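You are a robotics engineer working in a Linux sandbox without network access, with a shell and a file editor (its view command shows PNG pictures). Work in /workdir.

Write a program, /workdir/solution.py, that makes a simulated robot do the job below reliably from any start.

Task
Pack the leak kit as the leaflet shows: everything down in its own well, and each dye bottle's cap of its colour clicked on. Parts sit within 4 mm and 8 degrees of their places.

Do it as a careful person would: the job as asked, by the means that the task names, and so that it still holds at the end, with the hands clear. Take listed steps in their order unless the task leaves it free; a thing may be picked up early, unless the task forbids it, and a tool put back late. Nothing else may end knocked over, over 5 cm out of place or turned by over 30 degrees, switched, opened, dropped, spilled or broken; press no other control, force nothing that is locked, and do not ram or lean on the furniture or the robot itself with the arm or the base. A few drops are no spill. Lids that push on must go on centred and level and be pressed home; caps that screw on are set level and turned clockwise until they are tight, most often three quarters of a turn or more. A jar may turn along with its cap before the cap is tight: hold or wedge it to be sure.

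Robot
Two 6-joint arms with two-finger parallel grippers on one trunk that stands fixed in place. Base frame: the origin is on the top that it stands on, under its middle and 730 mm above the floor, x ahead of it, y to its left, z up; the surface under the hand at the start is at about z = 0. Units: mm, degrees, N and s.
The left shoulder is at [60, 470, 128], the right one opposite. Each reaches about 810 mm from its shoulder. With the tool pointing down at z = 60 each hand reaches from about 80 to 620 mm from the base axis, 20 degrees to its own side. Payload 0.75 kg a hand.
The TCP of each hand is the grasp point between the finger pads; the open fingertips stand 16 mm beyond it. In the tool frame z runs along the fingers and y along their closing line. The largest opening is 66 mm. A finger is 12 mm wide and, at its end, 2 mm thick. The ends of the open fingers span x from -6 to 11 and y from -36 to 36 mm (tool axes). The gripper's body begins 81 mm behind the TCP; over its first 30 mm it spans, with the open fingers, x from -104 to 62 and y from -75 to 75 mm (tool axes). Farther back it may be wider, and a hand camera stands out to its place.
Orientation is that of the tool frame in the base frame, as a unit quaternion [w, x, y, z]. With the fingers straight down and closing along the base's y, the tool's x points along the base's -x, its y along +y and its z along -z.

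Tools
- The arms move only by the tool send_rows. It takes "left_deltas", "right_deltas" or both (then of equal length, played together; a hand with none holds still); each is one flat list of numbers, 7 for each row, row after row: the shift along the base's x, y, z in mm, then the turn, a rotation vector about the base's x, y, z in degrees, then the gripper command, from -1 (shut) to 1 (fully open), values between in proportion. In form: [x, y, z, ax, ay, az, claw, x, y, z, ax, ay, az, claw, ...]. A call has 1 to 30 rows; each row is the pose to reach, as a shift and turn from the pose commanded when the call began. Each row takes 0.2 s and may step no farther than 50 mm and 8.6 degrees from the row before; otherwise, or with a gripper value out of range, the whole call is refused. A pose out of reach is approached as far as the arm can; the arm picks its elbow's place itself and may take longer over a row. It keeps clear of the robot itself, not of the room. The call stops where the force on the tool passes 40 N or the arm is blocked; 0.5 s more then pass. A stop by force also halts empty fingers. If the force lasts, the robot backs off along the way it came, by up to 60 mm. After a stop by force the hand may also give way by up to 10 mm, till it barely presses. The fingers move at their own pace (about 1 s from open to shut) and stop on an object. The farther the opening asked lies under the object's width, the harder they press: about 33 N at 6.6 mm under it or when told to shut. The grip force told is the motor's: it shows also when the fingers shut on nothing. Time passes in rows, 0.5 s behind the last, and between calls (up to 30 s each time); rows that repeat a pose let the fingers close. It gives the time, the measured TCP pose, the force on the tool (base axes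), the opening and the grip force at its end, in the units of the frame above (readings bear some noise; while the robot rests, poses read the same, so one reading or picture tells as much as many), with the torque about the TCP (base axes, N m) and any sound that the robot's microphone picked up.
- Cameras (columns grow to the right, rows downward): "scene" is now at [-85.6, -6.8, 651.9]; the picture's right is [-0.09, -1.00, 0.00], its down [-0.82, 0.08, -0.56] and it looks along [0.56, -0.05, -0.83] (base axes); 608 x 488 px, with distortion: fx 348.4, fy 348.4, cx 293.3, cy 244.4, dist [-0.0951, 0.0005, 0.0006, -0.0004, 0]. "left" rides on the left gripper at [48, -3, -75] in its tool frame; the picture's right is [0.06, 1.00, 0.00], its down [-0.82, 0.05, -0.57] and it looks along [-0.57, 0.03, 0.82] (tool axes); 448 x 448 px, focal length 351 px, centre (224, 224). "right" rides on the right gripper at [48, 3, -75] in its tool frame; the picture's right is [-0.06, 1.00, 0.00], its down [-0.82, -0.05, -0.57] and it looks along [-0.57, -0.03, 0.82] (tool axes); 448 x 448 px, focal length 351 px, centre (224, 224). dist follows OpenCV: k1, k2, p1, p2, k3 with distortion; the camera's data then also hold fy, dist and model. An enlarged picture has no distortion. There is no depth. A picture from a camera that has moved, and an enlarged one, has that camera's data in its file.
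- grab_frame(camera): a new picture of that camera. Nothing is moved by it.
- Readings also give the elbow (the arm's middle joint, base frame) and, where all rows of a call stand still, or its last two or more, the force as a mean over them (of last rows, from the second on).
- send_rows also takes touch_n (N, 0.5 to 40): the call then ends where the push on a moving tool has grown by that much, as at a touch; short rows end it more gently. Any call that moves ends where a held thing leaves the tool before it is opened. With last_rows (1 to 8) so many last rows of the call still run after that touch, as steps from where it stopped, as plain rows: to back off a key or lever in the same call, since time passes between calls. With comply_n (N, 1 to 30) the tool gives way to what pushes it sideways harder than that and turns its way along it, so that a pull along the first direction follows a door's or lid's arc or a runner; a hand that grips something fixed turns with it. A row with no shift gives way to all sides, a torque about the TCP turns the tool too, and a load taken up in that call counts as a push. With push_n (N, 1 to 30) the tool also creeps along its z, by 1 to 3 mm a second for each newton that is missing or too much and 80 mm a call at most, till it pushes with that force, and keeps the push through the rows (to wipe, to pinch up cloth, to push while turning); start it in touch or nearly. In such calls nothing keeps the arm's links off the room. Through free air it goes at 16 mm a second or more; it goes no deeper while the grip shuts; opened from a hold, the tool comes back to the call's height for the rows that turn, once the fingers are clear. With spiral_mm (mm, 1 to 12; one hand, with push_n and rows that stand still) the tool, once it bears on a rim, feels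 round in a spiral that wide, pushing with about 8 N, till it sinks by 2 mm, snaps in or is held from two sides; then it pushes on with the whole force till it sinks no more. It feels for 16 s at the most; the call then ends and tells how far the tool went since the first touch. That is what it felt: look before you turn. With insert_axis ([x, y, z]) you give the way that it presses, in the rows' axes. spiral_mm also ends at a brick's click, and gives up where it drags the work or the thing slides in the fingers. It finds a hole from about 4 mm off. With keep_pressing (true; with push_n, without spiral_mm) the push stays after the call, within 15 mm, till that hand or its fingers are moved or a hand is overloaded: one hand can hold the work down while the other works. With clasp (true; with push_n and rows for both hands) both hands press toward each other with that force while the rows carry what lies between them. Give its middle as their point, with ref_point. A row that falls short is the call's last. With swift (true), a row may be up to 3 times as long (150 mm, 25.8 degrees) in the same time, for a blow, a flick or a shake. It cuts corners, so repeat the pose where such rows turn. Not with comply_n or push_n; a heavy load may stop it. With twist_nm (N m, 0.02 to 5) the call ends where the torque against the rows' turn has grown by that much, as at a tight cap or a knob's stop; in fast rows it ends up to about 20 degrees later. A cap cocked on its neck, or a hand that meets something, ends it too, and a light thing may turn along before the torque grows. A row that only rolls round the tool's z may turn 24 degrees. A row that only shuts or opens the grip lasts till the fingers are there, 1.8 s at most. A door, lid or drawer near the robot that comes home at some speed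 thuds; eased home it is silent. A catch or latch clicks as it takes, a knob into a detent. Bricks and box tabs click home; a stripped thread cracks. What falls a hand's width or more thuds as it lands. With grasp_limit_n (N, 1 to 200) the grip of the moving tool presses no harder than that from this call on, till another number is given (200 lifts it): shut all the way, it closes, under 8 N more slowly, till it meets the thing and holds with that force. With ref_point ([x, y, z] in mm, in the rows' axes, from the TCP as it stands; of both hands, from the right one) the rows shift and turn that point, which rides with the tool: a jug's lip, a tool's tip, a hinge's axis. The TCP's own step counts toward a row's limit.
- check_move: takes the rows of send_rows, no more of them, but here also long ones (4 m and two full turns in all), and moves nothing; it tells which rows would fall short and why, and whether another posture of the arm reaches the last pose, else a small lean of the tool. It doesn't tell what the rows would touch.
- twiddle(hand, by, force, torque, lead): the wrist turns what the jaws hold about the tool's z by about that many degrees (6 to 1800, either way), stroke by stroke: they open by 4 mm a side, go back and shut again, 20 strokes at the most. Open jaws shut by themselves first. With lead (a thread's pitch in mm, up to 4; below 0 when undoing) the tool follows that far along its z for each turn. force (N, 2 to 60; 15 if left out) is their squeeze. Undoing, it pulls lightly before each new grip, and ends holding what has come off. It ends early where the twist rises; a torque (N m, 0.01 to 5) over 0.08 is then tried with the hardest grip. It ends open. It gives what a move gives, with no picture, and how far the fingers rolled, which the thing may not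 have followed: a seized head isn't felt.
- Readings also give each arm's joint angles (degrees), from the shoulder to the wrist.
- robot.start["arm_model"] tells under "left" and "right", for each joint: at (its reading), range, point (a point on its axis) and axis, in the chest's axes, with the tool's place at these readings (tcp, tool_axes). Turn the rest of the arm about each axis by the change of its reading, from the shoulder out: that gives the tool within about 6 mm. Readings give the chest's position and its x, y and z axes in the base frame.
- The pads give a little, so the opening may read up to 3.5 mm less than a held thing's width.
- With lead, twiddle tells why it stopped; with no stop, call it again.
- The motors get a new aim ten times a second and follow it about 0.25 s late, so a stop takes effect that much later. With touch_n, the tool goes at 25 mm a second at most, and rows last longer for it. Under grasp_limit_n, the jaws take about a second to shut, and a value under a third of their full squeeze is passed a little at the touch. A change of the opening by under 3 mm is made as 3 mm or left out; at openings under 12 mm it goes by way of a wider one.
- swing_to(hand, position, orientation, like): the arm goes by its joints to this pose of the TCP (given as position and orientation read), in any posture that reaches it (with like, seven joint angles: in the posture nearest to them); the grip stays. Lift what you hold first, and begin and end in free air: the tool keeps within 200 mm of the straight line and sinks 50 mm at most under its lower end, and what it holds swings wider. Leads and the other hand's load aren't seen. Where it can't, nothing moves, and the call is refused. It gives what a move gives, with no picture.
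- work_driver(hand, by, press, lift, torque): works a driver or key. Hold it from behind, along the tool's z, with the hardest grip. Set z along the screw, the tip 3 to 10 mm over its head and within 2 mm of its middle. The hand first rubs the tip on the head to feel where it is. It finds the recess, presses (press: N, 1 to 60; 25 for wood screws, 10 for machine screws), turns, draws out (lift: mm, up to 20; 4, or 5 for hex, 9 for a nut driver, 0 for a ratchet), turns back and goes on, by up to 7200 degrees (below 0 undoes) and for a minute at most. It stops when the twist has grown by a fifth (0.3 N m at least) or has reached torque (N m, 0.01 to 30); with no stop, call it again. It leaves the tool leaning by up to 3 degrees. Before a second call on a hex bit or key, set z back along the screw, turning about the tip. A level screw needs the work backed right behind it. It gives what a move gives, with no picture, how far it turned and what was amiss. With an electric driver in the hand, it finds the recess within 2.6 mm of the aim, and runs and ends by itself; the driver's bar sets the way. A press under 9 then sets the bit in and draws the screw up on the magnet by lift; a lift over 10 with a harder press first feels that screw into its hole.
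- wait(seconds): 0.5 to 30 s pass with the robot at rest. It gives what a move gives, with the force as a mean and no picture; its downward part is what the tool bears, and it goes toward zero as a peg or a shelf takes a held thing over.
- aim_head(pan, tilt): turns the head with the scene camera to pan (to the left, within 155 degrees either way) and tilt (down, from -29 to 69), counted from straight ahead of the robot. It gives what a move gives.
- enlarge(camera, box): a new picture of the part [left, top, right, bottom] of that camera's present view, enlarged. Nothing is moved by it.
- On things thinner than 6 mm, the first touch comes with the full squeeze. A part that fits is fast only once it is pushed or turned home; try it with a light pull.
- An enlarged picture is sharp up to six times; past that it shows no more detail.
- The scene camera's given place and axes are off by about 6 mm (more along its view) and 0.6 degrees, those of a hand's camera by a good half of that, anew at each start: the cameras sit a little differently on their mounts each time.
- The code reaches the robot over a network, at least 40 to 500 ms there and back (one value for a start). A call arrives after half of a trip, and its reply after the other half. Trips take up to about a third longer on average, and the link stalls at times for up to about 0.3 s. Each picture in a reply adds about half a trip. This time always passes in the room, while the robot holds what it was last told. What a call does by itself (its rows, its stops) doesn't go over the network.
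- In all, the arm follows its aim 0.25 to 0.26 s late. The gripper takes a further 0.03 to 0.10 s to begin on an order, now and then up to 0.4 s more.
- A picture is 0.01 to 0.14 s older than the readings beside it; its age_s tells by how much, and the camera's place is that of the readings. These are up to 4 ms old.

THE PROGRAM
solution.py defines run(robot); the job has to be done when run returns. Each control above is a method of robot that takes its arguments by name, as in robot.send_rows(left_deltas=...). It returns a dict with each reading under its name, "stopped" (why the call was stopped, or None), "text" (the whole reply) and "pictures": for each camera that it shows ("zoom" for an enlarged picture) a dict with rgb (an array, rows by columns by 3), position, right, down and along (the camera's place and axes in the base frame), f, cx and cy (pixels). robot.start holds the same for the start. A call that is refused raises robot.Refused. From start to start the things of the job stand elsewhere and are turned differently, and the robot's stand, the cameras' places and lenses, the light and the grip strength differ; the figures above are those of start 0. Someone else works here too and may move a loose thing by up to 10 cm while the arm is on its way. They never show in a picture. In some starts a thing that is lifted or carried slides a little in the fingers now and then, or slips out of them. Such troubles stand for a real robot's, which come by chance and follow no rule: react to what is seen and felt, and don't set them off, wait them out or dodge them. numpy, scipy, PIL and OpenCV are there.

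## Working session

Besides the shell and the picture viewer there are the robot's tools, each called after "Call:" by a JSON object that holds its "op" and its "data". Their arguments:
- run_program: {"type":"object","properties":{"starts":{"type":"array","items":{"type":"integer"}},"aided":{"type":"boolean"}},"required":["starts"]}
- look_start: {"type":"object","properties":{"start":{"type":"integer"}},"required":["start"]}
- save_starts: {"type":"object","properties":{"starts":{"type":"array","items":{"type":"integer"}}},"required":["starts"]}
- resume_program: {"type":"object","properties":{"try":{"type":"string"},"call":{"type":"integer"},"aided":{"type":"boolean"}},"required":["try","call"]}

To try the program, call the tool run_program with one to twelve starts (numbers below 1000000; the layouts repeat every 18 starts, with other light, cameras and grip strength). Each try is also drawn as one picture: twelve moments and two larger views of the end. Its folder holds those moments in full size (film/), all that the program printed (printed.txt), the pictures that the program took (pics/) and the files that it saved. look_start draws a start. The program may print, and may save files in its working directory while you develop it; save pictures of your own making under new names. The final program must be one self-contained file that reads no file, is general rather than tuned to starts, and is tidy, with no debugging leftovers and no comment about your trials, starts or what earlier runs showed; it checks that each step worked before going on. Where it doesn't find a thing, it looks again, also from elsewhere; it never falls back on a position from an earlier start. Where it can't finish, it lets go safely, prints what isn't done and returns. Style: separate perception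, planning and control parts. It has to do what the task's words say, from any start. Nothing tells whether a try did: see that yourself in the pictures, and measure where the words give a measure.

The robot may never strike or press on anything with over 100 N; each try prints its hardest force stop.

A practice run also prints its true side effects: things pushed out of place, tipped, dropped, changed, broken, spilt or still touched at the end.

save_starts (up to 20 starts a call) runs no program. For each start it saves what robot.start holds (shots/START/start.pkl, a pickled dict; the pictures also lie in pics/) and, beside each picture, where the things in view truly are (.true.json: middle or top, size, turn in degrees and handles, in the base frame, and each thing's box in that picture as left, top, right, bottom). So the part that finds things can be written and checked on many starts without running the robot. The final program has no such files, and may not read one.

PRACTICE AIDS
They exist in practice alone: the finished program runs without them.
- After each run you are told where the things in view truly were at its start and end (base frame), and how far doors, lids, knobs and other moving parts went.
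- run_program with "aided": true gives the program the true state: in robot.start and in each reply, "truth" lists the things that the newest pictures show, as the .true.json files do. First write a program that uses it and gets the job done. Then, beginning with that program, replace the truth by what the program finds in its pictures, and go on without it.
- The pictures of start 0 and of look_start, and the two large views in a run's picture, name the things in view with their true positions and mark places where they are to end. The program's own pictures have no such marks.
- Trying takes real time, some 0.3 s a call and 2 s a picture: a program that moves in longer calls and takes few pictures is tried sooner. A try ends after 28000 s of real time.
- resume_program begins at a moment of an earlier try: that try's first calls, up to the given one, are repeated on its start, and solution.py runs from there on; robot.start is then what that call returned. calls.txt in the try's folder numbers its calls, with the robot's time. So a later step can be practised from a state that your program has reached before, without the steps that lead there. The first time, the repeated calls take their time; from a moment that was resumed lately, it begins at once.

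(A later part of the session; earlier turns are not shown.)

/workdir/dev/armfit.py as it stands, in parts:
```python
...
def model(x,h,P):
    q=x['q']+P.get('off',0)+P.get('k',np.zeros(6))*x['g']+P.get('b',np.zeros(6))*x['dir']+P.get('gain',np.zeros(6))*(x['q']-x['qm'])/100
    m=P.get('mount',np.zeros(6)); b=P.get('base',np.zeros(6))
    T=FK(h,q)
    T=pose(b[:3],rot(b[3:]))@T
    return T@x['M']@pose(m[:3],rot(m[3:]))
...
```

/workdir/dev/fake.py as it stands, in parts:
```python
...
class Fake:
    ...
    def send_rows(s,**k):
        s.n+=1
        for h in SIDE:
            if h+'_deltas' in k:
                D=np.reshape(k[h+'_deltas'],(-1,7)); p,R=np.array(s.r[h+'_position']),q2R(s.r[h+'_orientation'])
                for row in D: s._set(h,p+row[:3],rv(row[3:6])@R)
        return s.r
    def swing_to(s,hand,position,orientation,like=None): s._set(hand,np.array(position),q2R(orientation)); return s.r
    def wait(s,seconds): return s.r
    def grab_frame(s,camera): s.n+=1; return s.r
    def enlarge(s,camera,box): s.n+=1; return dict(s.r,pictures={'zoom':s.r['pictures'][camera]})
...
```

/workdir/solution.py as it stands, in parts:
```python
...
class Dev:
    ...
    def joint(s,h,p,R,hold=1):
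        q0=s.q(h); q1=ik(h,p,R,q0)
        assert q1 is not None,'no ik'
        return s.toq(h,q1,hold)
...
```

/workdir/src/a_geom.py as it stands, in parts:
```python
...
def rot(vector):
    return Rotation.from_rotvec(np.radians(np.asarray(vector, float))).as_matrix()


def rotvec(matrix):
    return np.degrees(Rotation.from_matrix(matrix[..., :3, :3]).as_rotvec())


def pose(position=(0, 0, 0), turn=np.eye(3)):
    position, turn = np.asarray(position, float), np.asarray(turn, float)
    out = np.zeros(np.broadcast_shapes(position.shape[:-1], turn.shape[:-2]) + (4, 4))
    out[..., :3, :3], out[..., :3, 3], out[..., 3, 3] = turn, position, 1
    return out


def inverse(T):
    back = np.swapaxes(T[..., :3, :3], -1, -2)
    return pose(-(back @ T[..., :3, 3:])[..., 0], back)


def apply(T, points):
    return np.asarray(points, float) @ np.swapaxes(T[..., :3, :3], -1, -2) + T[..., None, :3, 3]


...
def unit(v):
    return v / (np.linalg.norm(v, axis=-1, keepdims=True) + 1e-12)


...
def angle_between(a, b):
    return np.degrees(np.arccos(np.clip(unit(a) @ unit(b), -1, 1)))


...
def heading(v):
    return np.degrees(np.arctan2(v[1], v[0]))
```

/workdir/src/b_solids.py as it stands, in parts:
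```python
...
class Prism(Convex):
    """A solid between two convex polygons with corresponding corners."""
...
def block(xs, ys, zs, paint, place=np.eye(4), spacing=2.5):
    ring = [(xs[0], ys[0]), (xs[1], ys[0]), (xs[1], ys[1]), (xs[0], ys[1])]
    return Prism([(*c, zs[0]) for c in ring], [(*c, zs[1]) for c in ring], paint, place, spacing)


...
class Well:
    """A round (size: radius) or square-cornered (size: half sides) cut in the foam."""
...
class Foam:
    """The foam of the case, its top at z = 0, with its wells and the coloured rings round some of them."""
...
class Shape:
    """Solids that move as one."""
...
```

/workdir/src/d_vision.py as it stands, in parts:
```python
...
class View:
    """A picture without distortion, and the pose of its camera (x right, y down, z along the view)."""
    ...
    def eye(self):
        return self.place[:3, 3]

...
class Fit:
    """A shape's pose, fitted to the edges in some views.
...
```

```bash
cd /workdir
cat > src/e_kin.py <<'EOF'


# ======================================================================================
# Kinematics, and their calibration against what the hand's camera sees
# ======================================================================================

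def about(axis, degrees):
    """Rotation matrices round one of the three axes, for an array of angles."""
    a = np.radians(degrees)
    i, j = (axis + 1) % 3, (axis + 2) % 3
    out = np.zeros(np.shape(a) + (3, 3))
    out[..., axis, axis] = 1
    out[..., i, i] = out[..., j, j] = np.cos(a)
    out[..., j, i], out[..., i, j] = np.sin(a), -np.sin(a)
    return out


def twist(six):
    return pose(six[:3], rot(six[3:]))


def difference(A, B):
    """The shift and the turn (rotation vector) from pose B to pose A."""
    return np.concatenate([A[..., :3, 3] - B[..., :3, 3], rotvec(A @ inverse(B))], -1)


class Kinematics:
    """One arm: as its readings tell it (nominal), and as it truly stands (tool, camera).

    The true arm differs by an offset in each joint, and by the seats of the shoulder and of the camera.
    """

    LOW, HIGH = np.array([-100, -70, 21, -105, 14, -171]), np.array([100, 66, 150, 105, 121, 171])
    DOUBT = np.r_[np.full(6, 2.), 8, 8, 8, .6, .6, .6, 3.5, 3.5, 3.5, .4, .4, .4]
    FLANGE = np.array([[0, 0, 1], [0, 1, 0], [-1, 0, 0.]])

    def __init__(self, model, chest, mount):
        points = np.array(model['point']) + chest
        self.shoulder, self.side, self.mount = points[1], np.sign(points[1, 1]), mount
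        upper = points[3] - points[1]
        self.upper, self.fore = np.linalg.norm(upper), np.linalg.norm(points[5] - points[3])
        self.hand = np.linalg.norm(np.array(model['tcp']) + chest - points[5])
        self.crook = angle_between(upper, Z) * np.sign(upper[:2] @ (points[5] - points[3])[:2]) - model['at'][1]
        self.errors, self.sightings = np.zeros(18), []

    def nominal(self, q):
        """The tool's pose, the elbow and the wrist."""
        q = np.asarray(q, float)
        waist = about(2, -self.side * q[..., 0])
        elbow = self.shoulder + (waist @ about(1, q[..., 1] + self.crook))[..., 2] * self.upper
        fore = waist @ about(1, q[..., 1] + q[..., 2] - 90)
        wrist = elbow + fore[..., 0] * self.fore
        turn = (fore @ about(0, -self.side * q[..., 3]) @ about(1, q[..., 4]) @ about(0, -self.side * q[..., 5])
                @ self.FLANGE)
        return pose(wrist + turn[..., 2] * self.hand, turn), elbow, wrist

    def stand(self, errors):
        return pose(self.shoulder) @ twist(errors[6:12]) @ pose(-self.shoulder)

    def tool(self, q, errors=None):
        errors = self.errors if errors is None else errors
        return self.stand(errors) @ self.nominal(q + errors[:6])[0]

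    def lens(self, errors=None):
        """The camera's pose in the tool frame."""
        return self.mount @ twist((self.errors if errors is None else errors)[12:])

    def solve(self, T):
        """The joint readings that put the tool at the poses T, and whether the arm can take them."""
        T = inverse(self.stand(self.errors)) @ T
        wrist = T[..., :3, 3] - T[..., :3, 2] * self.hand - self.shoulder
        far, out = np.linalg.norm(wrist, axis=-1), np.hypot(wrist[..., 0], wrist[..., 1])
        cosine = (self.upper ** 2 + far ** 2 - self.fore ** 2) / (2 * self.upper * far)
        lean = np.arctan2(out, wrist[..., 2]) - np.arccos(np.clip(cosine, -1, 1))
        pitch = np.degrees(np.arctan2(self.upper * np.cos(lean) - wrist[..., 2], out - self.upper * np.sin(lean)))
        bearing, lift = np.degrees(np.arctan2(wrist[..., 1], wrist[..., 0])), np.degrees(lean) - self.crook
        m = np.swapaxes(about(2, bearing) @ about(1, pitch), -1, -2) @ T[..., :3, :3] @ self.FLANGE.T
        rolls = -self.side * np.degrees([np.arctan2(m[..., 1, 0], -m[..., 2, 0]), np.arctan2(m[..., 0, 1], m[..., 0, 2])])
        q = np.stack([-self.side * bearing, lift, pitch + 90 - lift, rolls[0],
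                      np.degrees(np.arccos(np.clip(m[..., 0, 0], -1, 1))), rolls[1]], -1) - self.errors[:6]
        return q, (cosine < 1) & (q > self.LOW).all(-1) & (q < self.HIGH).all(-1)

    def jacobian(self, q):
        """Shift and turn of the tool for a degree of each joint."""
        return difference(self.nominal(q + .01 * np.eye(6))[0], self.nominal(q)[0]).T / .01

    def learn(self, q, seen, about_point, covariance):
        """Refits the errors, given one more true camera pose with the covariance of its shift and turn about a point."""
        floor = np.diag([.3, .3, .3, .08, .08, .08]) ** 2
        lever = pose(apply(inverse(seen), [about_point])[0])
        self.sightings.append((q, seen @ lever, lever, np.linalg.cholesky(np.linalg.inv(covariance + floor)).T))
        joints, targets, levers, weights = (np.array(a) for a in zip(*self.sightings))

        def misfit(errors):
            return (weights @ difference(self.tool(joints, errors) @ self.lens(errors) @ levers, targets)[..., None])[..., 0]

        trust = np.ones(len(joints))
        for _ in range(4):
            now = misfit(self.errors)
            slope = np.stack([(misfit(self.errors + .01 * e) - now) / .01 for e in np.eye(18)], -1)
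            normal = np.einsum('n,nki,nkj->ij', trust, slope, slope) + np.diag(self.DOUBT ** -2)
            pull = np.einsum('n,nki,nk->i', trust, slope, now) + self.errors / self.DOUBT ** 2
            self.errors = self.errors - np.linalg.solve(normal, pull)
            trust = 1 / (1 + (misfit(self.errors) ** 2).sum(1) / 40)
EOF
cat > src/g_arm.py <<'EOF'


# ======================================================================================
# Control: moving one arm and its fingers
# ======================================================================================

class Blocked(Exception):
    """A move was stopped before its end."""


class Arm:
    """Moves one arm by joint paths, aiming ahead of each joint by its sag and its friction."""

    FULL_OPENING = 66.

    def __init__(self, robot, name):
        self.robot, self.name, self.reading = robot, name, robot.start
        mount = inverse(self.read_pose()) @ View(robot.start['pictures'][name]).place
        self.kin = Kinematics(robot.start['arm_model'][name], np.array(robot.start['chest position']), mount)
        self.opening, self.aim = self.FULL_OPENING, None
        self.way, self.trim = np.zeros(6), np.zeros(6)

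    def value(self, key):
        return self.reading[f'{self.name}_{key}']

    def read_pose(self):
        w, x, y, z = self.value('orientation')
        return pose(self.value('position'), Rotation.from_quat([x, y, z, w]).as_matrix())

    def joints(self):
        """The joint readings, sharpened by the finer reading of the tool's pose."""
        q = np.delete(np.array(self.value('joint angles')), 2)
        weight = 1 / np.array([.1, .1, .1, .06, .06, .06])
        slope = self.kin.jacobian(q) * weight[:, None]
        miss = difference(self.read_pose(), self.kin.nominal(q)[0]) * weight
        return q + np.linalg.solve(slope.T @ slope + np.eye(6) / .05 ** 2, slope.T @ miss)

    def tool(self):
        return self.kin.tool(self.joints())

    def width(self):
        return self.value('gripper_width')

    def lag(self, q, way):
        """By how much the joints stay off their aim at q, when they last moved this way (-1 to 1 each)."""
        T, elbow, wrist = self.kin.nominal(q)
        out = [np.linalg.norm(p[:2] - self.kin.shoulder[:2]) for p in (elbow, wrist, wrist + 75 * T[:3, 2])]
        load = np.dot(out, [8.9e-3, 3.7e-3, 7.4e-3]) * np.array([0, 1, 0, 0, 0, 0])
        return .21 * load + [0, 0, .33, 0, .08, 0] - way * (.07 * load + [.16, .63, .45, .19, .27, .22])

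    def anchor(self):
        """Makes the commanded pose known again, by commanding the present one outright. Needs free air."""
        q = self.joints()
        self.way, self.trim = np.zeros(6), np.zeros(6)
        self.aim = q - self.lag(q, self.way)
        T = self.kin.nominal(self.aim)[0]
        x, y, z, w = Rotation.from_matrix(T[:3, :3]).as_quat()
        self.reading = self.robot.swing_to(hand=self.name, position=T[:3, 3].tolist(), like=np.insert(q, 2, 0).tolist(),
                                           orientation=[float(w), float(x), float(y), float(z)])

    def play(self, aims, **options):
        """Sends one row for each aim (and more where aims lie too far apart); returns the replies' text."""
        rows = [self.aim]
        for aim in aims:
            step = difference(self.kin.nominal(aim)[0], self.kin.nominal(rows[-1])[0])
            parts = int(max(np.linalg.norm(step[:3]) / 47, np.linalg.norm(step[3:]) / 8.2)) + 1
            rows += list(np.linspace(rows[-1], aim, parts + 1)[1:])
        rows, told = np.array(rows[1:]), ''
        while len(rows):
            deltas = difference(self.kin.nominal(rows[:30])[0], self.kin.nominal(self.aim)[0])
            count = int(np.argmax(np.r_[np.linalg.norm(deltas[:, 3:], axis=1), 180] > 165))
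            flat = np.c_[deltas[:count], np.full(count, 2 * self.opening / self.FULL_OPENING - 1)].ravel().tolist()
            self.reading = self.robot.send_rows(**{self.name + '_deltas': flat}, **options)
            self.aim, rows, told = rows[count - 1], rows[count:], told + self.reading['text']
            if self.reading['stopped']:
                self.aim = self.joints() - self.lag(self.joints(), self.way)
                raise Blocked(self.reading['stopped'])
        return told

    def follow(self, path, speed=200., **options):
        """Goes through the joint readings of a path, setting off and arriving gently."""
        corners = np.vstack([self.joints(), path])
        dense = np.vstack([np.linspace(a, b, int(np.abs(b - a).max()) + 2)[:-1] for a, b in zip(corners, corners[1:])]
                          + [corners[-1]])
        poses = self.kin.nominal(dense)[0]
        steps = difference(poses[1:], poses[:-1])
        spans = np.maximum(np.linalg.norm(steps[:, :3], axis=1), 5.2 * np.linalg.norm(steps[:, 3:], axis=1))
        gone = np.r_[0, np.cumsum(spans + 1e-6)]
        count = int(gone[-1] / (.2 * speed)) + 1
        pace = np.r_[.4, np.ones(count - 1), .5, .15] if count > 1 else np.array([.6, .4])
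        stations = np.array([np.interp(np.cumsum(pace) / pace.sum() * gone[-1], gone, joint) for joint in dense.T]).T
        aims, before = [], corners[0]
        for q in stations:
            self.way = np.clip(self.way + (q - before) / .08, -1, 1)
            aims.append(q - self.lag(q, self.way) + self.trim)
            before = q
        return self.play(aims, **options)

    def settle(self, goal, within=.6, height=1.5, tries=5):
        """Nudges the joints till the tool is this near (sideways, and in height) to where the goal readings put it."""
        for _ in range(tries):
            q = self.joints()
            miss = difference(self.kin.nominal(goal)[0], self.kin.nominal(q)[0])
            if np.linalg.norm(miss[:2]) < within and abs(miss[2]) < height and np.linalg.norm(miss[3:]) < 1:
                return True
            error = goal - q
            active = np.abs(error) > [.03, height / 14, .08, .12, .12, .4]
            way = np.where(active, np.sign(error), self.way)
            self.play([self.aim + active * .9 * error + .8 * (self.lag(q, self.way) - self.lag(q, way))])
            self.way = way
        return False

    def grip(self, opening, force=200.):
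        """Sets the fingers, and waits till they are there or hold something."""
        rows = 1 + int(abs(opening - self.width()) / 33)
        self.opening = opening
        return self.play([self.aim] * rows, grasp_limit_n=float(force))

    def look(self, box=None):
        """A view from the hand's camera, placed by the calibration."""
        self.reading = self.robot.wait(seconds=.5) if False else self.reading
        reply = self.robot.grab_frame(camera=self.name) if box is None else self.robot.enlarge(camera=self.name, box=box)
        return View(reply['pictures'][self.name if box is None else 'zoom'], self.tool() @ self.kin.lens())
EOF
cat > dev/p3.py <<'EOF'
import signal,pickle,time
def _bark(*a): raise SystemExit('watchdog')
W1=dict(b52=(-65,-117,27,16),b42=(-65,-51,22,16),b34=(-65,5,18,16),b27=(-65,53,14.5,16),bell=(-65,115,24,14),
 green=(0,-125,15,20),red=(0,-75,15,20),blue=(0,-25,15,20),gauge=(0,33,27,13),stem=(0,65.4,(8.4,20),13),pack=(0,123,(22,15),15.6),
 torch=(60,-85,(13.1,53.6),10.7),lrod=(47,70,(8.1,67.3),5.7),srod=(77,70,(8.1,45.3),5.7))
def case_shape():
    wells=[Well(v[0]+3.5,*v[1:],ring=k if k in('red','green','blue') else None) for k,v in W1.items()]
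    a,b,wall,rimh=98.3,155,3.9,3.9
    rims=[block((-a-wall,-a),(-b-wall,b+wall),(-30,rimh),'orange',spacing=6),block((a,a+wall),(-b-wall,b+wall),(-30,rimh),'orange',spacing=6),
          block((-a,a),(-b-wall,-b),(-30,rimh),'orange',spacing=6),block((-a,a),(b,b+wall),(-30,rimh),'orange',spacing=6)]
    return Shape([Foam((a,b),wells,(17.05,21.25))]+rims)
FING=Shape([Prism([(-8,s*31,18),(13,s*31,18),(13,s*37,18),(-8,s*37,18)],[(-12,s*31,-60),(22,s*31,-60),(22,s*80,-60),(-12,s*80,-60)],'finger') for s in(1,-1)])
GROUND=Shape([block((300,720),(-480,350),(0,12),'mat',spacing=100),block((-300,720),(-900,900),(-10,0),'table',spacing=100)])
GP=np.array([[x,y,z] for x in(-6,11) for y in(-36,36) for z in(16,)]+[[x,y,z] for x in(-30,30) for y in(-75,75) for z in(-81,-111)]+[[x,y,z] for x in(-104,62) for y in(-22,22) for z in(-81,-130)],float)
DOWN=np.diag([-1.,1,-1])
def clear(a,q,foot=284,y0=-198,y1=222,zmin=60):
    T,el,wr=a.kin.nominal(q); T=a.kin.tool(q); sh=a.kin.shoulder; p=T[:3,3]
    G=apply(T,GP)
    out=(G[:,0]<335)|(G[:,0]>531)|(G[:,1]<-240)|(G[:,1]>100)
    if (G[:,2]<np.where(out,97,zmin)).any(): return False
    t=np.linspace(0,1,12)[:,None]
    A=np.vstack([sh+(el-sh)*t,el+(wr-el)*t,wr+(p-wr)*t*.5]); rad=np.r_[np.full(len(A),65),np.full(len(G),25)]
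    P=np.vstack([A,G])-[foot,0,5]; u=np.array([-.5,0,.866])
    s=np.clip(P@u,0,300); C=s[:,None]*u; C[:,1]=np.clip(P[:,1],y0,y1)
    return (np.linalg.norm(P-C,axis=1)>rad).all()
def path_ok(a,q0,q1): return all(clear(a,q0+(q1-q0)*t) for t in np.linspace(.08,1,13))
def tilted(a,p,tilt,side,roll):
    return pose(p,about(2,heading(p-a.kin.shoulder))@about(0,side)@about(1,-tilt)@about(2,roll)@DOWN)
def run(robot):
    signal.signal(signal.SIGALRM,_bark); signal.alarm(1000)
    log=[]
    try: go(robot,log)
    finally: pickle.dump(log,open('log.pkl','wb'))
def go(robot,log):
    np.set_printoptions(precision=2,suppress=True,linewidth=200)
    rng=np.random.default_rng(1); S=case_shape(); C=pose([433,-70,42])
    arms={h:Arm(robot,h) for h in('left','right')}
    truth=robot.start['truth']
    def home(a): return a.kin.solve(pose([330,a.kin.side*480,250],DOWN))[0]
    def goto(a,q):
        if path_ok(a,a.joints(),q): a.follow([q]); return True
        for k in range(100):
            v,ok=a.kin.solve(pose([rng.uniform(330,450),a.kin.side*rng.uniform(100,450),rng.uniform(180,280)],DOWN))
            v[5]=(a.joints()[5]+q[5])/2
            if ok and path_ok(a,a.joints(),v) and path_ok(a,v,q): a.follow([v,q]); return True
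        print('no path'); return False
    def shot(a,box,tag,**k):
        r=robot.grab_frame(camera=a.name) if box is None else robot.enlarge(camera=a.name,box=[float(b) for b in box])
        pic=r['pictures'][a.name if box is None else 'zoom']
        log.append(dict(tag=tag,h=a.name,pic=pic,q=a.joints(),width=a.width(),tool=a.tool(),cam=a.tool()@a.kin.lens(),**k)); return View(pic,log[-1]['cam'])
    for a in arms.values():
        a.anchor(); a.follow([home(a)])
    for a in arms.values():
        n=0
        for _ in range(5000):
            if n>=9: break
            p=C[:3,3]+[rng.uniform(-90,90),rng.uniform(-130,130),rng.uniform(60,130)]
            q,ok=a.kin.solve(tilted(a,p,rng.uniform(-5,45),rng.uniform(-25,25),rng.uniform(-150,150)))
            if not ok: continue
            cam=a.kin.tool(q)@a.kin.lens(); c,d=cam[:3,3],cam[:3,2]
            hit=c+d*(42-c[2])/d[2]-C[:3,3]
            if d[2]>-.5 or abs(hit[0])>80 or abs(hit[1])>140 or not clear(a,q) or not goto(a,q): continue
            e0=difference(a.kin.nominal(a.joints())[0],a.kin.nominal(q)[0]); t=a.reading['time_s']
            ok=a.settle(q); e1=difference(a.kin.nominal(a.joints())[0],a.kin.nominal(q)[0])
            v=shot(a,None,'cal'); n+=1
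            f=Fit([v],S,C,[(FING,a.tool()),(GROUND,np.eye(4))],[20,20,20,4,4,4],reach=16)
            f=Fit([v],S,f.pose,[(FING,a.tool()),(GROUND,np.eye(4))],[20,20,20,4,4,4],reach=3)
            print(a.name,'e0',e0,ok,'%.1f'%(a.reading['time_s']-t),e1[:3],'q %.2f'%f.quality,difference(f.pose,C))
            if f.quality>.7: a.kin.learn(a.joints(),C@inverse(f.pose)@v.place,apply(C,[S.middle])[0],np.linalg.inv(f.information))
        print(a.kin.errors); log.append(dict(tag='errors',h=a.name,errors=a.kin.errors,lens=a.kin.lens()))
        for t in truth:
            c=np.array(t['centre'])
            if (c[1]>0)!=(a.kin.side>0): continue
            for el in (25,48,75):
                for _ in range(3000):
                    az=rng.uniform(0,360); e=el+rng.uniform(-6,6); dist=rng.uniform(150,200)/np.sin(np.radians(e))**.6
                    d=about(2,az)@about(1,e)@X
                    Rc=np.array([unit(np.cross(Z,d)),np.cross(d,unit(np.cross(Z,d))),d]).T@about(2,rng.uniform(-40,40))@about(0,rng.uniform(-12,5))
                    q,ok=a.kin.solve(pose(c-d*dist,Rc)@inverse(a.kin.lens()))
                    if ok and abs(q[5]-a.joints()[5])<100+_/10 and clear(a,q): break
                else: print('no view',t['name'],el); continue
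                if not goto(a,q): continue
                cam=a.tool()@a.kin.lens(); l=apply(inverse(cam),[c])[0]; u=l[:2]/l[2]*350.7+224; r=(np.linalg.norm(t['size'])/2+4)/l[2]*350.7
                shot(a,np.clip([u[0]-r,u[1]-r,u[0]+r,u[1]+r],0,448),'thing',thing=t)
        goto(a,a.kin.solve(pose([330,a.kin.side*620,110],DOWN))[0])
        for w in (66,50,35,20,0):
            a.grip(w); print('asked',w,'got',a.width(),a.reading['time_s']); shot(a,None,'finger'); shot(a,[84,90,364,370],'fingerzoom')
        a.grip(66); goto(a,home(a))
    L,R=arms['left'],arms['right']
    for w,roll in((66,0),(66,90),(20,90),(20,0),(20,-90),(20,45)):
        goto(L,L.kin.solve(pose([380,120,150],about(2,roll)@DOWN))[0]); L.grip(w)
        if len([x for x in log if x['tag']=='hand'])==0: goto(R,R.kin.solve(pose([400,-130,210],about(2,90)@about(1,-40)@DOWN))[0])
        shot(R,None,'hand',other=L.tool(),w=L.width())
        r=robot.enlarge(camera='scene',box=[130,60,290,220]); log.append(dict(tag='handscene',pic=r['pictures']['zoom'],other=L.tool(),w=L.width()))
EOF
sed -i '/self.robot.wait(seconds=.5) if False/d' src/g_arm.py
cat src/a_geom.py src/b_solids.py src/d_vision.py src/e_kin.py src/g_arm.py dev/p3.py > solution.py; timeout 300 python3 dev/fake.py 0 | cut -c1-150 | tail -22
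```

```text
asked 35 got 66.0 0.0
asked 20 got 66.0 0.0
asked 0 got 66.0 0.0
right e0 [-1.19  1.78  9.61  0.83 -0.71  0.05] False 0.0 [ 2.16 -2.2  -3.11] q 0.01 [-0.01  2.24 -2.63  0.27 -0.02 -0.03]
right e0 [-0.41  0.7  21.08  1.78 -2.03  0.34] False 0.0 [  2.02   0.46 -10.06] q 0.00 [ 0.06 -0.02  0.05  0.01  0.   -0.  ]
right e0 [ 2.89 -0.15  8.52  0.63 -0.91 -0.4 ] False 0.0 [-2.85  1.55 -3.03] q 0.01 [ 0.06 -2.22 -2.97 -0.24 -0.94  0.62]
right e0 [-0.8   1.07 26.84  2.41 -1.88  0.15] False 0.0 [  1.79  -0.52 -13.1 ] q 0.00 [ 2.55  1.27 -0.26 -0.13  0.    0.15]
right e0 [ 1.87  0.13  8.35  0.75 -0.9   0.1 ] False 0.0 [-1.49  0.53 -3.22] q 0.00 [-0.1   0.18  0.18 -0.01 -0.    0.  ]
right e0 [-0.58  1.12 15.19  1.33 -1.7  -0.25] False 0.0 [ 2.9  -0.48 -7.38] q 0.00 [0. 0. 0. 0. 0. 0.]
right e0 [ 1.27  2.29  5.73  0.4  -0.64  0.33] False 0.0 [-0.57 -1.78 -3.62] q 0.01 [ 6.83 -5.18 -1.45  0.86 -0.19 -0.82]
right e0 [ 1.03 -0.04  1.17  0.35 -0.24 -0.53] False 0.0 [0.7  1.64 3.24] q 0.01 [-1.62  0.08 -3.96 -0.35  0.32  0.3 ]
right e0 [-0.82  2.44 11.69  0.88 -0.95  0.43] False 0.0 [ 2.16 -2.82 -3.24] q 0.00 [ 0.26 -0.   -0.83 -0.08 -0.09 -0.01]
[0. 0. 0. 0. 0. 0. 0. 0. 0. 0. 0. 0. 0. 0. 0. 0. 0. 0.]
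no view long listening rod 75
no view bottle cap 75
no path
asked 66 got 66.0 0.0
asked 50 got 66.0 0.0
asked 35 got 66.0 0.0
asked 20 got 66.0 0.0
asked 0 got 66.0 0.0
calls 283
```

Call:
{"op": "run_program", "data": {"starts": [0,18], "aided": true}}

```text
start 0: the program ran to its end; ended at 339 s after 230 calls; force stops 0; side effects: none; picture: runs/009_start0/film.png
truly, at the start (base frame, mm): widest drain bung middle [465.0, 300.0, 37.0], turned 90.0 degrees; wide drain bung middle [356.0, -386.0, 37.0], turned 14.0 degrees; narrow drain bung middle [365.0, 160.0, 37.0], turned 90.0 degrees; narrowest drain bung middle [559.0, -348.0, 37.0], turned -61.0 degrees; dye bottle middle [497.0, 212.0, 48.0], turned 125.0 degrees; dye bottle middle [246.0, -356.0, 14.0], turned -87.0 degrees; dye bottle middle [361.0, 212.0, 48.0], turned 21.0 degrees; sniffer bell middle [450.0, -478.0, 38.0], turned 150.0 degrees; pressure gauge middle [483.0, -356.0, 25.0], turned 70.0 degrees; smoke pellet pack middle [579.0, 258.0, 30.0], turned -33.0 degrees; purple torch middle [605.0, -210.0, 31.0], turned 90.0 degrees; long listening rod middle [605.0, -55.0, 26.0], turned 90.0 degrees; short listening rod middle [605.0, 100.0, 26.0], turned 90.0 degrees; bottle cap middle [640.0, -370.0, 22.0], turned 32.0 degrees; bottle cap middle [372.0, 317.0, 22.0], turned -115.0 degrees; bottle cap middle [640.0, -98.0, 22.0], turned -179.0 degrees
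truly, at the end (base frame, mm): widest drain bung middle [465.0, 300.0, 37.0], turned 90.0 degrees; wide drain bung middle [356.0, -386.0, 37.0], turned 14.0 degrees; narrow drain bung middle [365.0, 160.0, 37.0], turned 90.0 degrees; narrowest drain bung middle [559.0, -348.0, 37.0], turned -61.0 degrees; dye bottle middle [497.0, 212.0, 48.0], turned 125.0 degrees; dye bottle middle [246.0, -356.0, 14.0], turned -87.0 degrees; dye bottle middle [361.0, 212.0, 48.0], turned 21.0 degrees; sniffer bell middle [450.0, -478.0, 38.0], turned 150.0 degrees; pressure gauge middle [483.0, -356.0, 25.0], turned 70.0 degrees; smoke pellet pack middle [579.0, 258.0, 30.0], turned -33.0 degrees; purple torch middle [605.0, -210.0, 31.0], turned 90.0 degrees; long listening rod middle [605.0, -55.0, 26.0], turned 90.0 degrees; short listening rod middle [605.0, 100.0, 26.0], turned 90.0 degrees; bottle cap middle [640.0, -370.0, 22.0], turned 32.0 degrees; bottle cap middle [372.0, 317.0, 22.0], turned -115.0 degrees; bottle cap middle [640.0, -98.0, 22.0], turned -179.0 degrees
 -0.09]
left e0 [ 0.4   0.8   1.13 -0.09 -0.21  0.12] False 4.4 [0.5  0.1  4.11] q 0.92 [-0.43 -0.9  -1.18 -0.01  0.05  0.21]
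left e0 [-0.52  0.44 -0.35  0.33 -0.07 -0.4 ] True 1.7 [ 0.16 -0.35  0.93] q 0.90 [ 0.79  0.88 -0.5   0.12  0.12 -0.06]
left e0 [-1.02  0.33  1.28  0.07  0.07  0.01] False 4.3 [ 0.79  0.46 -1.11] q 0.92 [-1.32  0.17 -0.49 -0.08  0.09  0.05]
left e0 [-0.12  1.47  0.21  0.06 -0.02  0.31] True 2.6 [-0.03  0.32 -0.01] q 0.88 [ 0.87  0.57  0.22 -0.02 -0.18 -0.  ]
left e0 [ 0.69  0.33  1.89 -0.26 -0.23 -0.03] True 3.4 [-0.2   0.06 -0.11] q 0.90 [-0.15 -0.17 -0.18 -0.    0.04 -0.01]
left e0 [-0.89  0.53 -0.23  0.05  0.14 -0.08] True 0.9 [ 0.09 -0.34 -0.28] q 0.93 [ 0.04 -1.06 -0.08 -0.03 -0.36 -0.01]
left e0 [-1.76 -0.42  1.83 -0.21 -0.05 -0.23] True 2.5 [-0.17  0.46 -0.46] q 0.88 [ 0.14 -0.05 -0.18 -0.04  0.01 -0.07]
[ 0.51 -0.06  0.18 -1.5  -1.03 -3.44 -3.59 -0.82  2.45  0.02  0.07 -0.05 -1.29 -1.47  2.42 -0.13  0.08  0.24]
no path
no view short listening rod 75
no path
asked 66 got 66.0 138.0
asked 50 got 49.9 139.5
asked 35 got 35.1 140.9
asked 20 got 20.0 142.4
asked 0 got 0.0 143.8
right e0 [-0.2   0.34  0.29 -0.09 -0.06 -0.07] True 0.0 [-0.2   0.34  0.29] q 0.84 [ 2.41 -1.39  1.18  2.83  0.93 -2.2 ]
right e0 [-0.5   0.18  1.6   0.41 -0.01 -0.01] True 0.8 [-0.11  0.49  0.98] q 0.89 [-3.51 -0.02 -3.   -0.51  0.88  0.86]
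right e0 [-0.    0.14 -1.6  -0.02  0.1   0.03] True 3.7 [ 0.21 -0.25  1.38] q 0.90 [ 1.5   1.    0.8   0.05 -0.22 -0.24]
right e0 [-0.57  0.73  1.53  0.08 -0.11  0.15] False 4.2 [-0.18 -0.04 -0.19] q 0.88 [-0.56  0.12 -0.03  0.03  0.09 -0.02]
right e0 [ 0.25  0.31 -1.43 -0.11  0.02  0.15] True 0.0 [ 0.25  0.31 -1.43] q 0.91 [-0.04  0.28  0.16  0.05 -0.05 -0.1 ]
right e0 [-0.39 -0.12 -0.13  0.01 -0.14  0.3 ] True 0.0 [-0.39 -0.12 -0.13] q 0.90 [-0.7   0.38  0.25  0.11  0.    0.01]
right e0 [ 0.03  0.15 -0.65  0.04  0.05  0.05] True 0.0 [ 0.03  0.15 -0.65] q 0.91 [-0.11 -0.06  0.01 -0.02 -0.07  0.04]
right e0 [ 0.34 -0.35  0.16  0.17  0.25 -0.06] True 0.0 [ 0.34 -0.35  0.16] q 0.88 [-0.04 -0.17 -0.12 -0.08  0.04  0.12]
right e0 [-0.24  0.04  1.33  0.39 -0.07 -0.08] True 0.0 [-0.24  0.04  1.33] q 0.97 [-0.73 -0.16 -0.13  0.09 -0.02  0.04]
[ 1.1  -0.17 -0.04 -3.79  1.35  0.97  2.69  3.13  2.18 -0.06  0.34  0.1   0.78 -2.85 -0.87 -0.    0.07  0.08]
no view long listening rod 75
no view bottle cap 75
no path
asked 66 got 66.0 295.9
asked 50 got 49.9 297.3
asked 35 got 35.1 298.8
asked 20 got 20.0 300.2
asked 0 got 0.0 301.9

start 18: the program ran to its end; ended at 366 s after 237 calls; force stops 0; side effects: none; picture: runs/009_start18/film.png
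truly, at the start (base frame, mm): widest drain bung middle [465.0, 300.0, 37.0], turned 90.0 degrees; wide drain bung middle [356.0, -386.0, 37.0], turned 14.0 degrees; narrow drain bung middle [365.0, 160.0, 37.0], turned 90.0 degrees; narrowest drain bung middle [559.0, -348.0, 37.0], turned -61.0 degrees; dye bottle middle [497.0, 212.0, 48.0], turned 125.0 degrees; dye bottle middle [246.0, -356.0, 14.0], turned -87.0 degrees; dye bottle middle [361.0, 212.0, 48.0], turned 21.0 degrees; sniffer bell middle [450.0, -478.0, 38.0], turned 150.0 degrees; pressure gauge middle [483.0, -356.0, 25.0], turned 70.0 degrees; smoke pellet pack middle [579.0, 258.0, 30.0], turned -33.0 degrees; purple torch middle [605.0, -210.0, 31.0], turned 90.0 degrees; long listening rod middle [605.0, -55.0, 26.0], turned 90.0 degrees; short listening rod middle [605.0, 100.0, 26.0], turned 90.0 degrees; bottle cap middle [640.0, -370.0, 22.0], turned 32.0 degrees; bottle cap middle [372.0, 317.0, 22.0], turned -115.0 degrees; bottle cap middle [640.0, -98.0, 22.0], turned -179.0 degrees
truly, at the end (base frame, mm): widest drain bung middle [465.0, 300.0, 37.0], turned 90.0 degrees; wide drain bung middle [356.0, -386.0, 37.0], turned 14.0 degrees; narrow drain bung middle [365.0, 160.0, 37.0], turned 90.0 degrees; narrowest drain bung middle [559.0, -348.0, 37.0], turned -61.0 degrees; dye bottle middle [497.0, 212.0, 48.0], turned 125.0 degrees; dye bottle middle [246.0, -356.0, 14.0], turned -87.0 degrees; dye bottle middle [361.0, 212.0, 48.0], turned 21.0 degrees; sniffer bell middle [450.0, -478.0, 38.0], turned 150.0 degrees; pressure gauge middle [483.0, -356.0, 25.0], turned 70.0 degrees; smoke pellet pack middle [579.0, 258.0, 30.0], turned -33.0 degrees; purple torch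 middle [605.0, -210.0, 31.0], turned 90.0 degrees; long listening rod middle [605.0, -55.0, 26.0], turned 90.0 degrees; short listening rod middle [605.0, 100.0, 26.0], turned 90.0 degrees; bottle cap middle [640.0, -370.0, 22.0], turned 32.0 degrees; bottle cap middle [372.0, 317.0, 22.0], turned -115.0 degrees; bottle cap middle [640.0, -98.0, 22.0], turned -179.0 degrees
eft e0 [ 0.54  0.96  2.15  0.08 -0.29 -0.02] False 4.7 [-0.51 -0.43 -2.76] q 0.92 [ 0.18 -2.37  3.21 -0.24 -0.37 -0.01]
left e0 [-0.26  0.56 -0.83  0.32 -0.14 -0.04] True 3.5 [-0.35 -0.06  1.08] q 0.90 [-0.56 -0.05 -0.91  0.17 -0.13  0.35]
left e0 [-0.8   0.03  0.76 -0.13  0.36 -0.08] True 3.5 [-0.11  0.32  1.14] q 0.93 [-0.86  0.71 -1.8  -0.06  0.19 -0.01]
left e0 [ 0.88  0.49  0.06  0.06 -0.04  0.05] True 3.7 [ 0.37  0.2  -0.35] q 0.87 [-0.94 -0.2  -0.25  0.17  0.22 -0.15]
left e0 [ 0.65 -0.75  2.1  -0.21 -0.3   0.17] True 0.8 [ 0.52 -0.11  0.77] q 0.91 [ 0.23  0.31 -0.39 -0.07  0.04  0.03]
left e0 [-1.07  0.29 -1.15  0.11  0.35  0.06] True 3.5 [-0.18 -0.33  0.41] q 0.94 [ 0.09  1.24 -1.42  0.22 -0.07 -0.  ]
left e0 [-0.41  0.3   1.48 -0.06  0.03 -0.14] True 0.0 [-0.41  0.3   1.48] q 0.90 [-0.27  0.45 -0.63  0.02  0.01  0.01]
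[ 0.26  0.33 -0.23 -1.63 -1.12 -4.14 -7.61 -1.03  5.32 -0.07  0.38 -0.02  0.51 -2.29  4.62 -0.16 -0.32 -0.03]
no path
no path
no view short listening rod 75
no path
asked 66 got 66.0 142.1
asked 50 got 50.0 143.8
asked 35 got 35.0 145.5
asked 20 got 20.0 147.1
asked 0 got 0.0 148.7
right e0 [-0.09 -0.37  1.14 -0.05  0.09 -0.12] True 0.0 [-0.09 -0.37  1.14] q 0.87 [ 3.39  8.62  5.66  3.42  0.65 -1.61]
right e0 [-0.49  0.08  1.32  0.18  0.01 -0.09] True 0.0 [-0.49  0.08  1.32] q 0.96 [-0.79 -3.84 -1.84 -0.83  0.81  0.21]
right e0 [-0.44 -0.26  1.76  0.15  0.16 -0.07] False 4.6 [ 0.93 -0.57  0.41] q 0.92 [ 0.04  0.16 -0.45 -0.12 -0.19 -0.03]
right e0 [ 0.26  1.15  1.61  0.12  0.06 -0.05] False 4.4 [0.44 1.15 1.5 ] q 0.90 [ 0.74 -0.36 -0.71  0.39 -0.16  0.12]
right e0 [-0.26  0.5  -0.83 -0.06  0.28  0.04] True 0.0 [-0.26  0.5  -0.83] q 0.96 [ 0.49  0.66  0.77  0.09  0.04 -0.09]
right e0 [-0.08  0.02  2.3  -0.12 -0.26 -0.01] True 1.1 [ 0.32  0.37 -1.07] q 0.89 [ 0.63  0.24  0.78 -0.04  0.    0.11]
right e0 [ 0.13  0.43 -1.28 -0.13 -0.    0.02] True 0.0 [ 0.13  0.43 -1.28] q 0.97 [-0.03  0.43  0.5   0.07  0.15 -0.09]
right e0 [-0.52  0.43  1.38  0.29 -0.07 -0.14] True 1.8 [ 0.11 -0.27  0.31] q 0.87 [ 0.16 -1.18 -0.83 -0.19 -0.01  0.03]
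right e0 [-0.39  0.12  1.71  0.04 -0.19 -0.05] False 4.4 [ 0.22  1.01 -0.41] q 0.96 [-1.03  0.71 -0.42  0.06  0.08 -0.14]
[ 1.19 -0.13 -0.14 -3.8   1.41  1.08  3.13  2.18  0.97 -0.08  0.23  0.11  2.35  1.48 -0.66 -0.02 -0.09 -0.04]
no view long listening rod 75
no view bottle cap 75
no path
asked 66 got 66.0 321.4
asked 50 got 50.0 322.9
asked 35 got 35.0 324.7
asked 20 got 20.0 326.3
asked 0 got 0.0 328.0
```

```bash
cd /workdir; ls; wc -l src/*.py dev/*.py; ls runs
```

```text
dev
pics
runs
shots
solution.py
src
start0
tmp
   63 src/a_geom.py
  196 src/b_solids.py
  150 src/d_vision.py
  104 src/e_kin.py
  122 src/g_arm.py
   40 dev/armfit.py
   34 dev/ba.py
  113 dev/base.py
   19 dev/caseba.py
   26 dev/caseba2.py
   33 dev/casefit.py
   15 dev/clear0.py
   24 dev/fake.py
   23 dev/lagfit.py
   11 dev/mont.py
   11 dev/p1.py
   37 dev/p2.py
   94 dev/p3.py
 1115 total
002_start1
003_start0
004_start0
005_start0
006_start0
007_start0
007_start18
007_start36
008_start0
008_start18
008_start36
009_start0
009_start18
```

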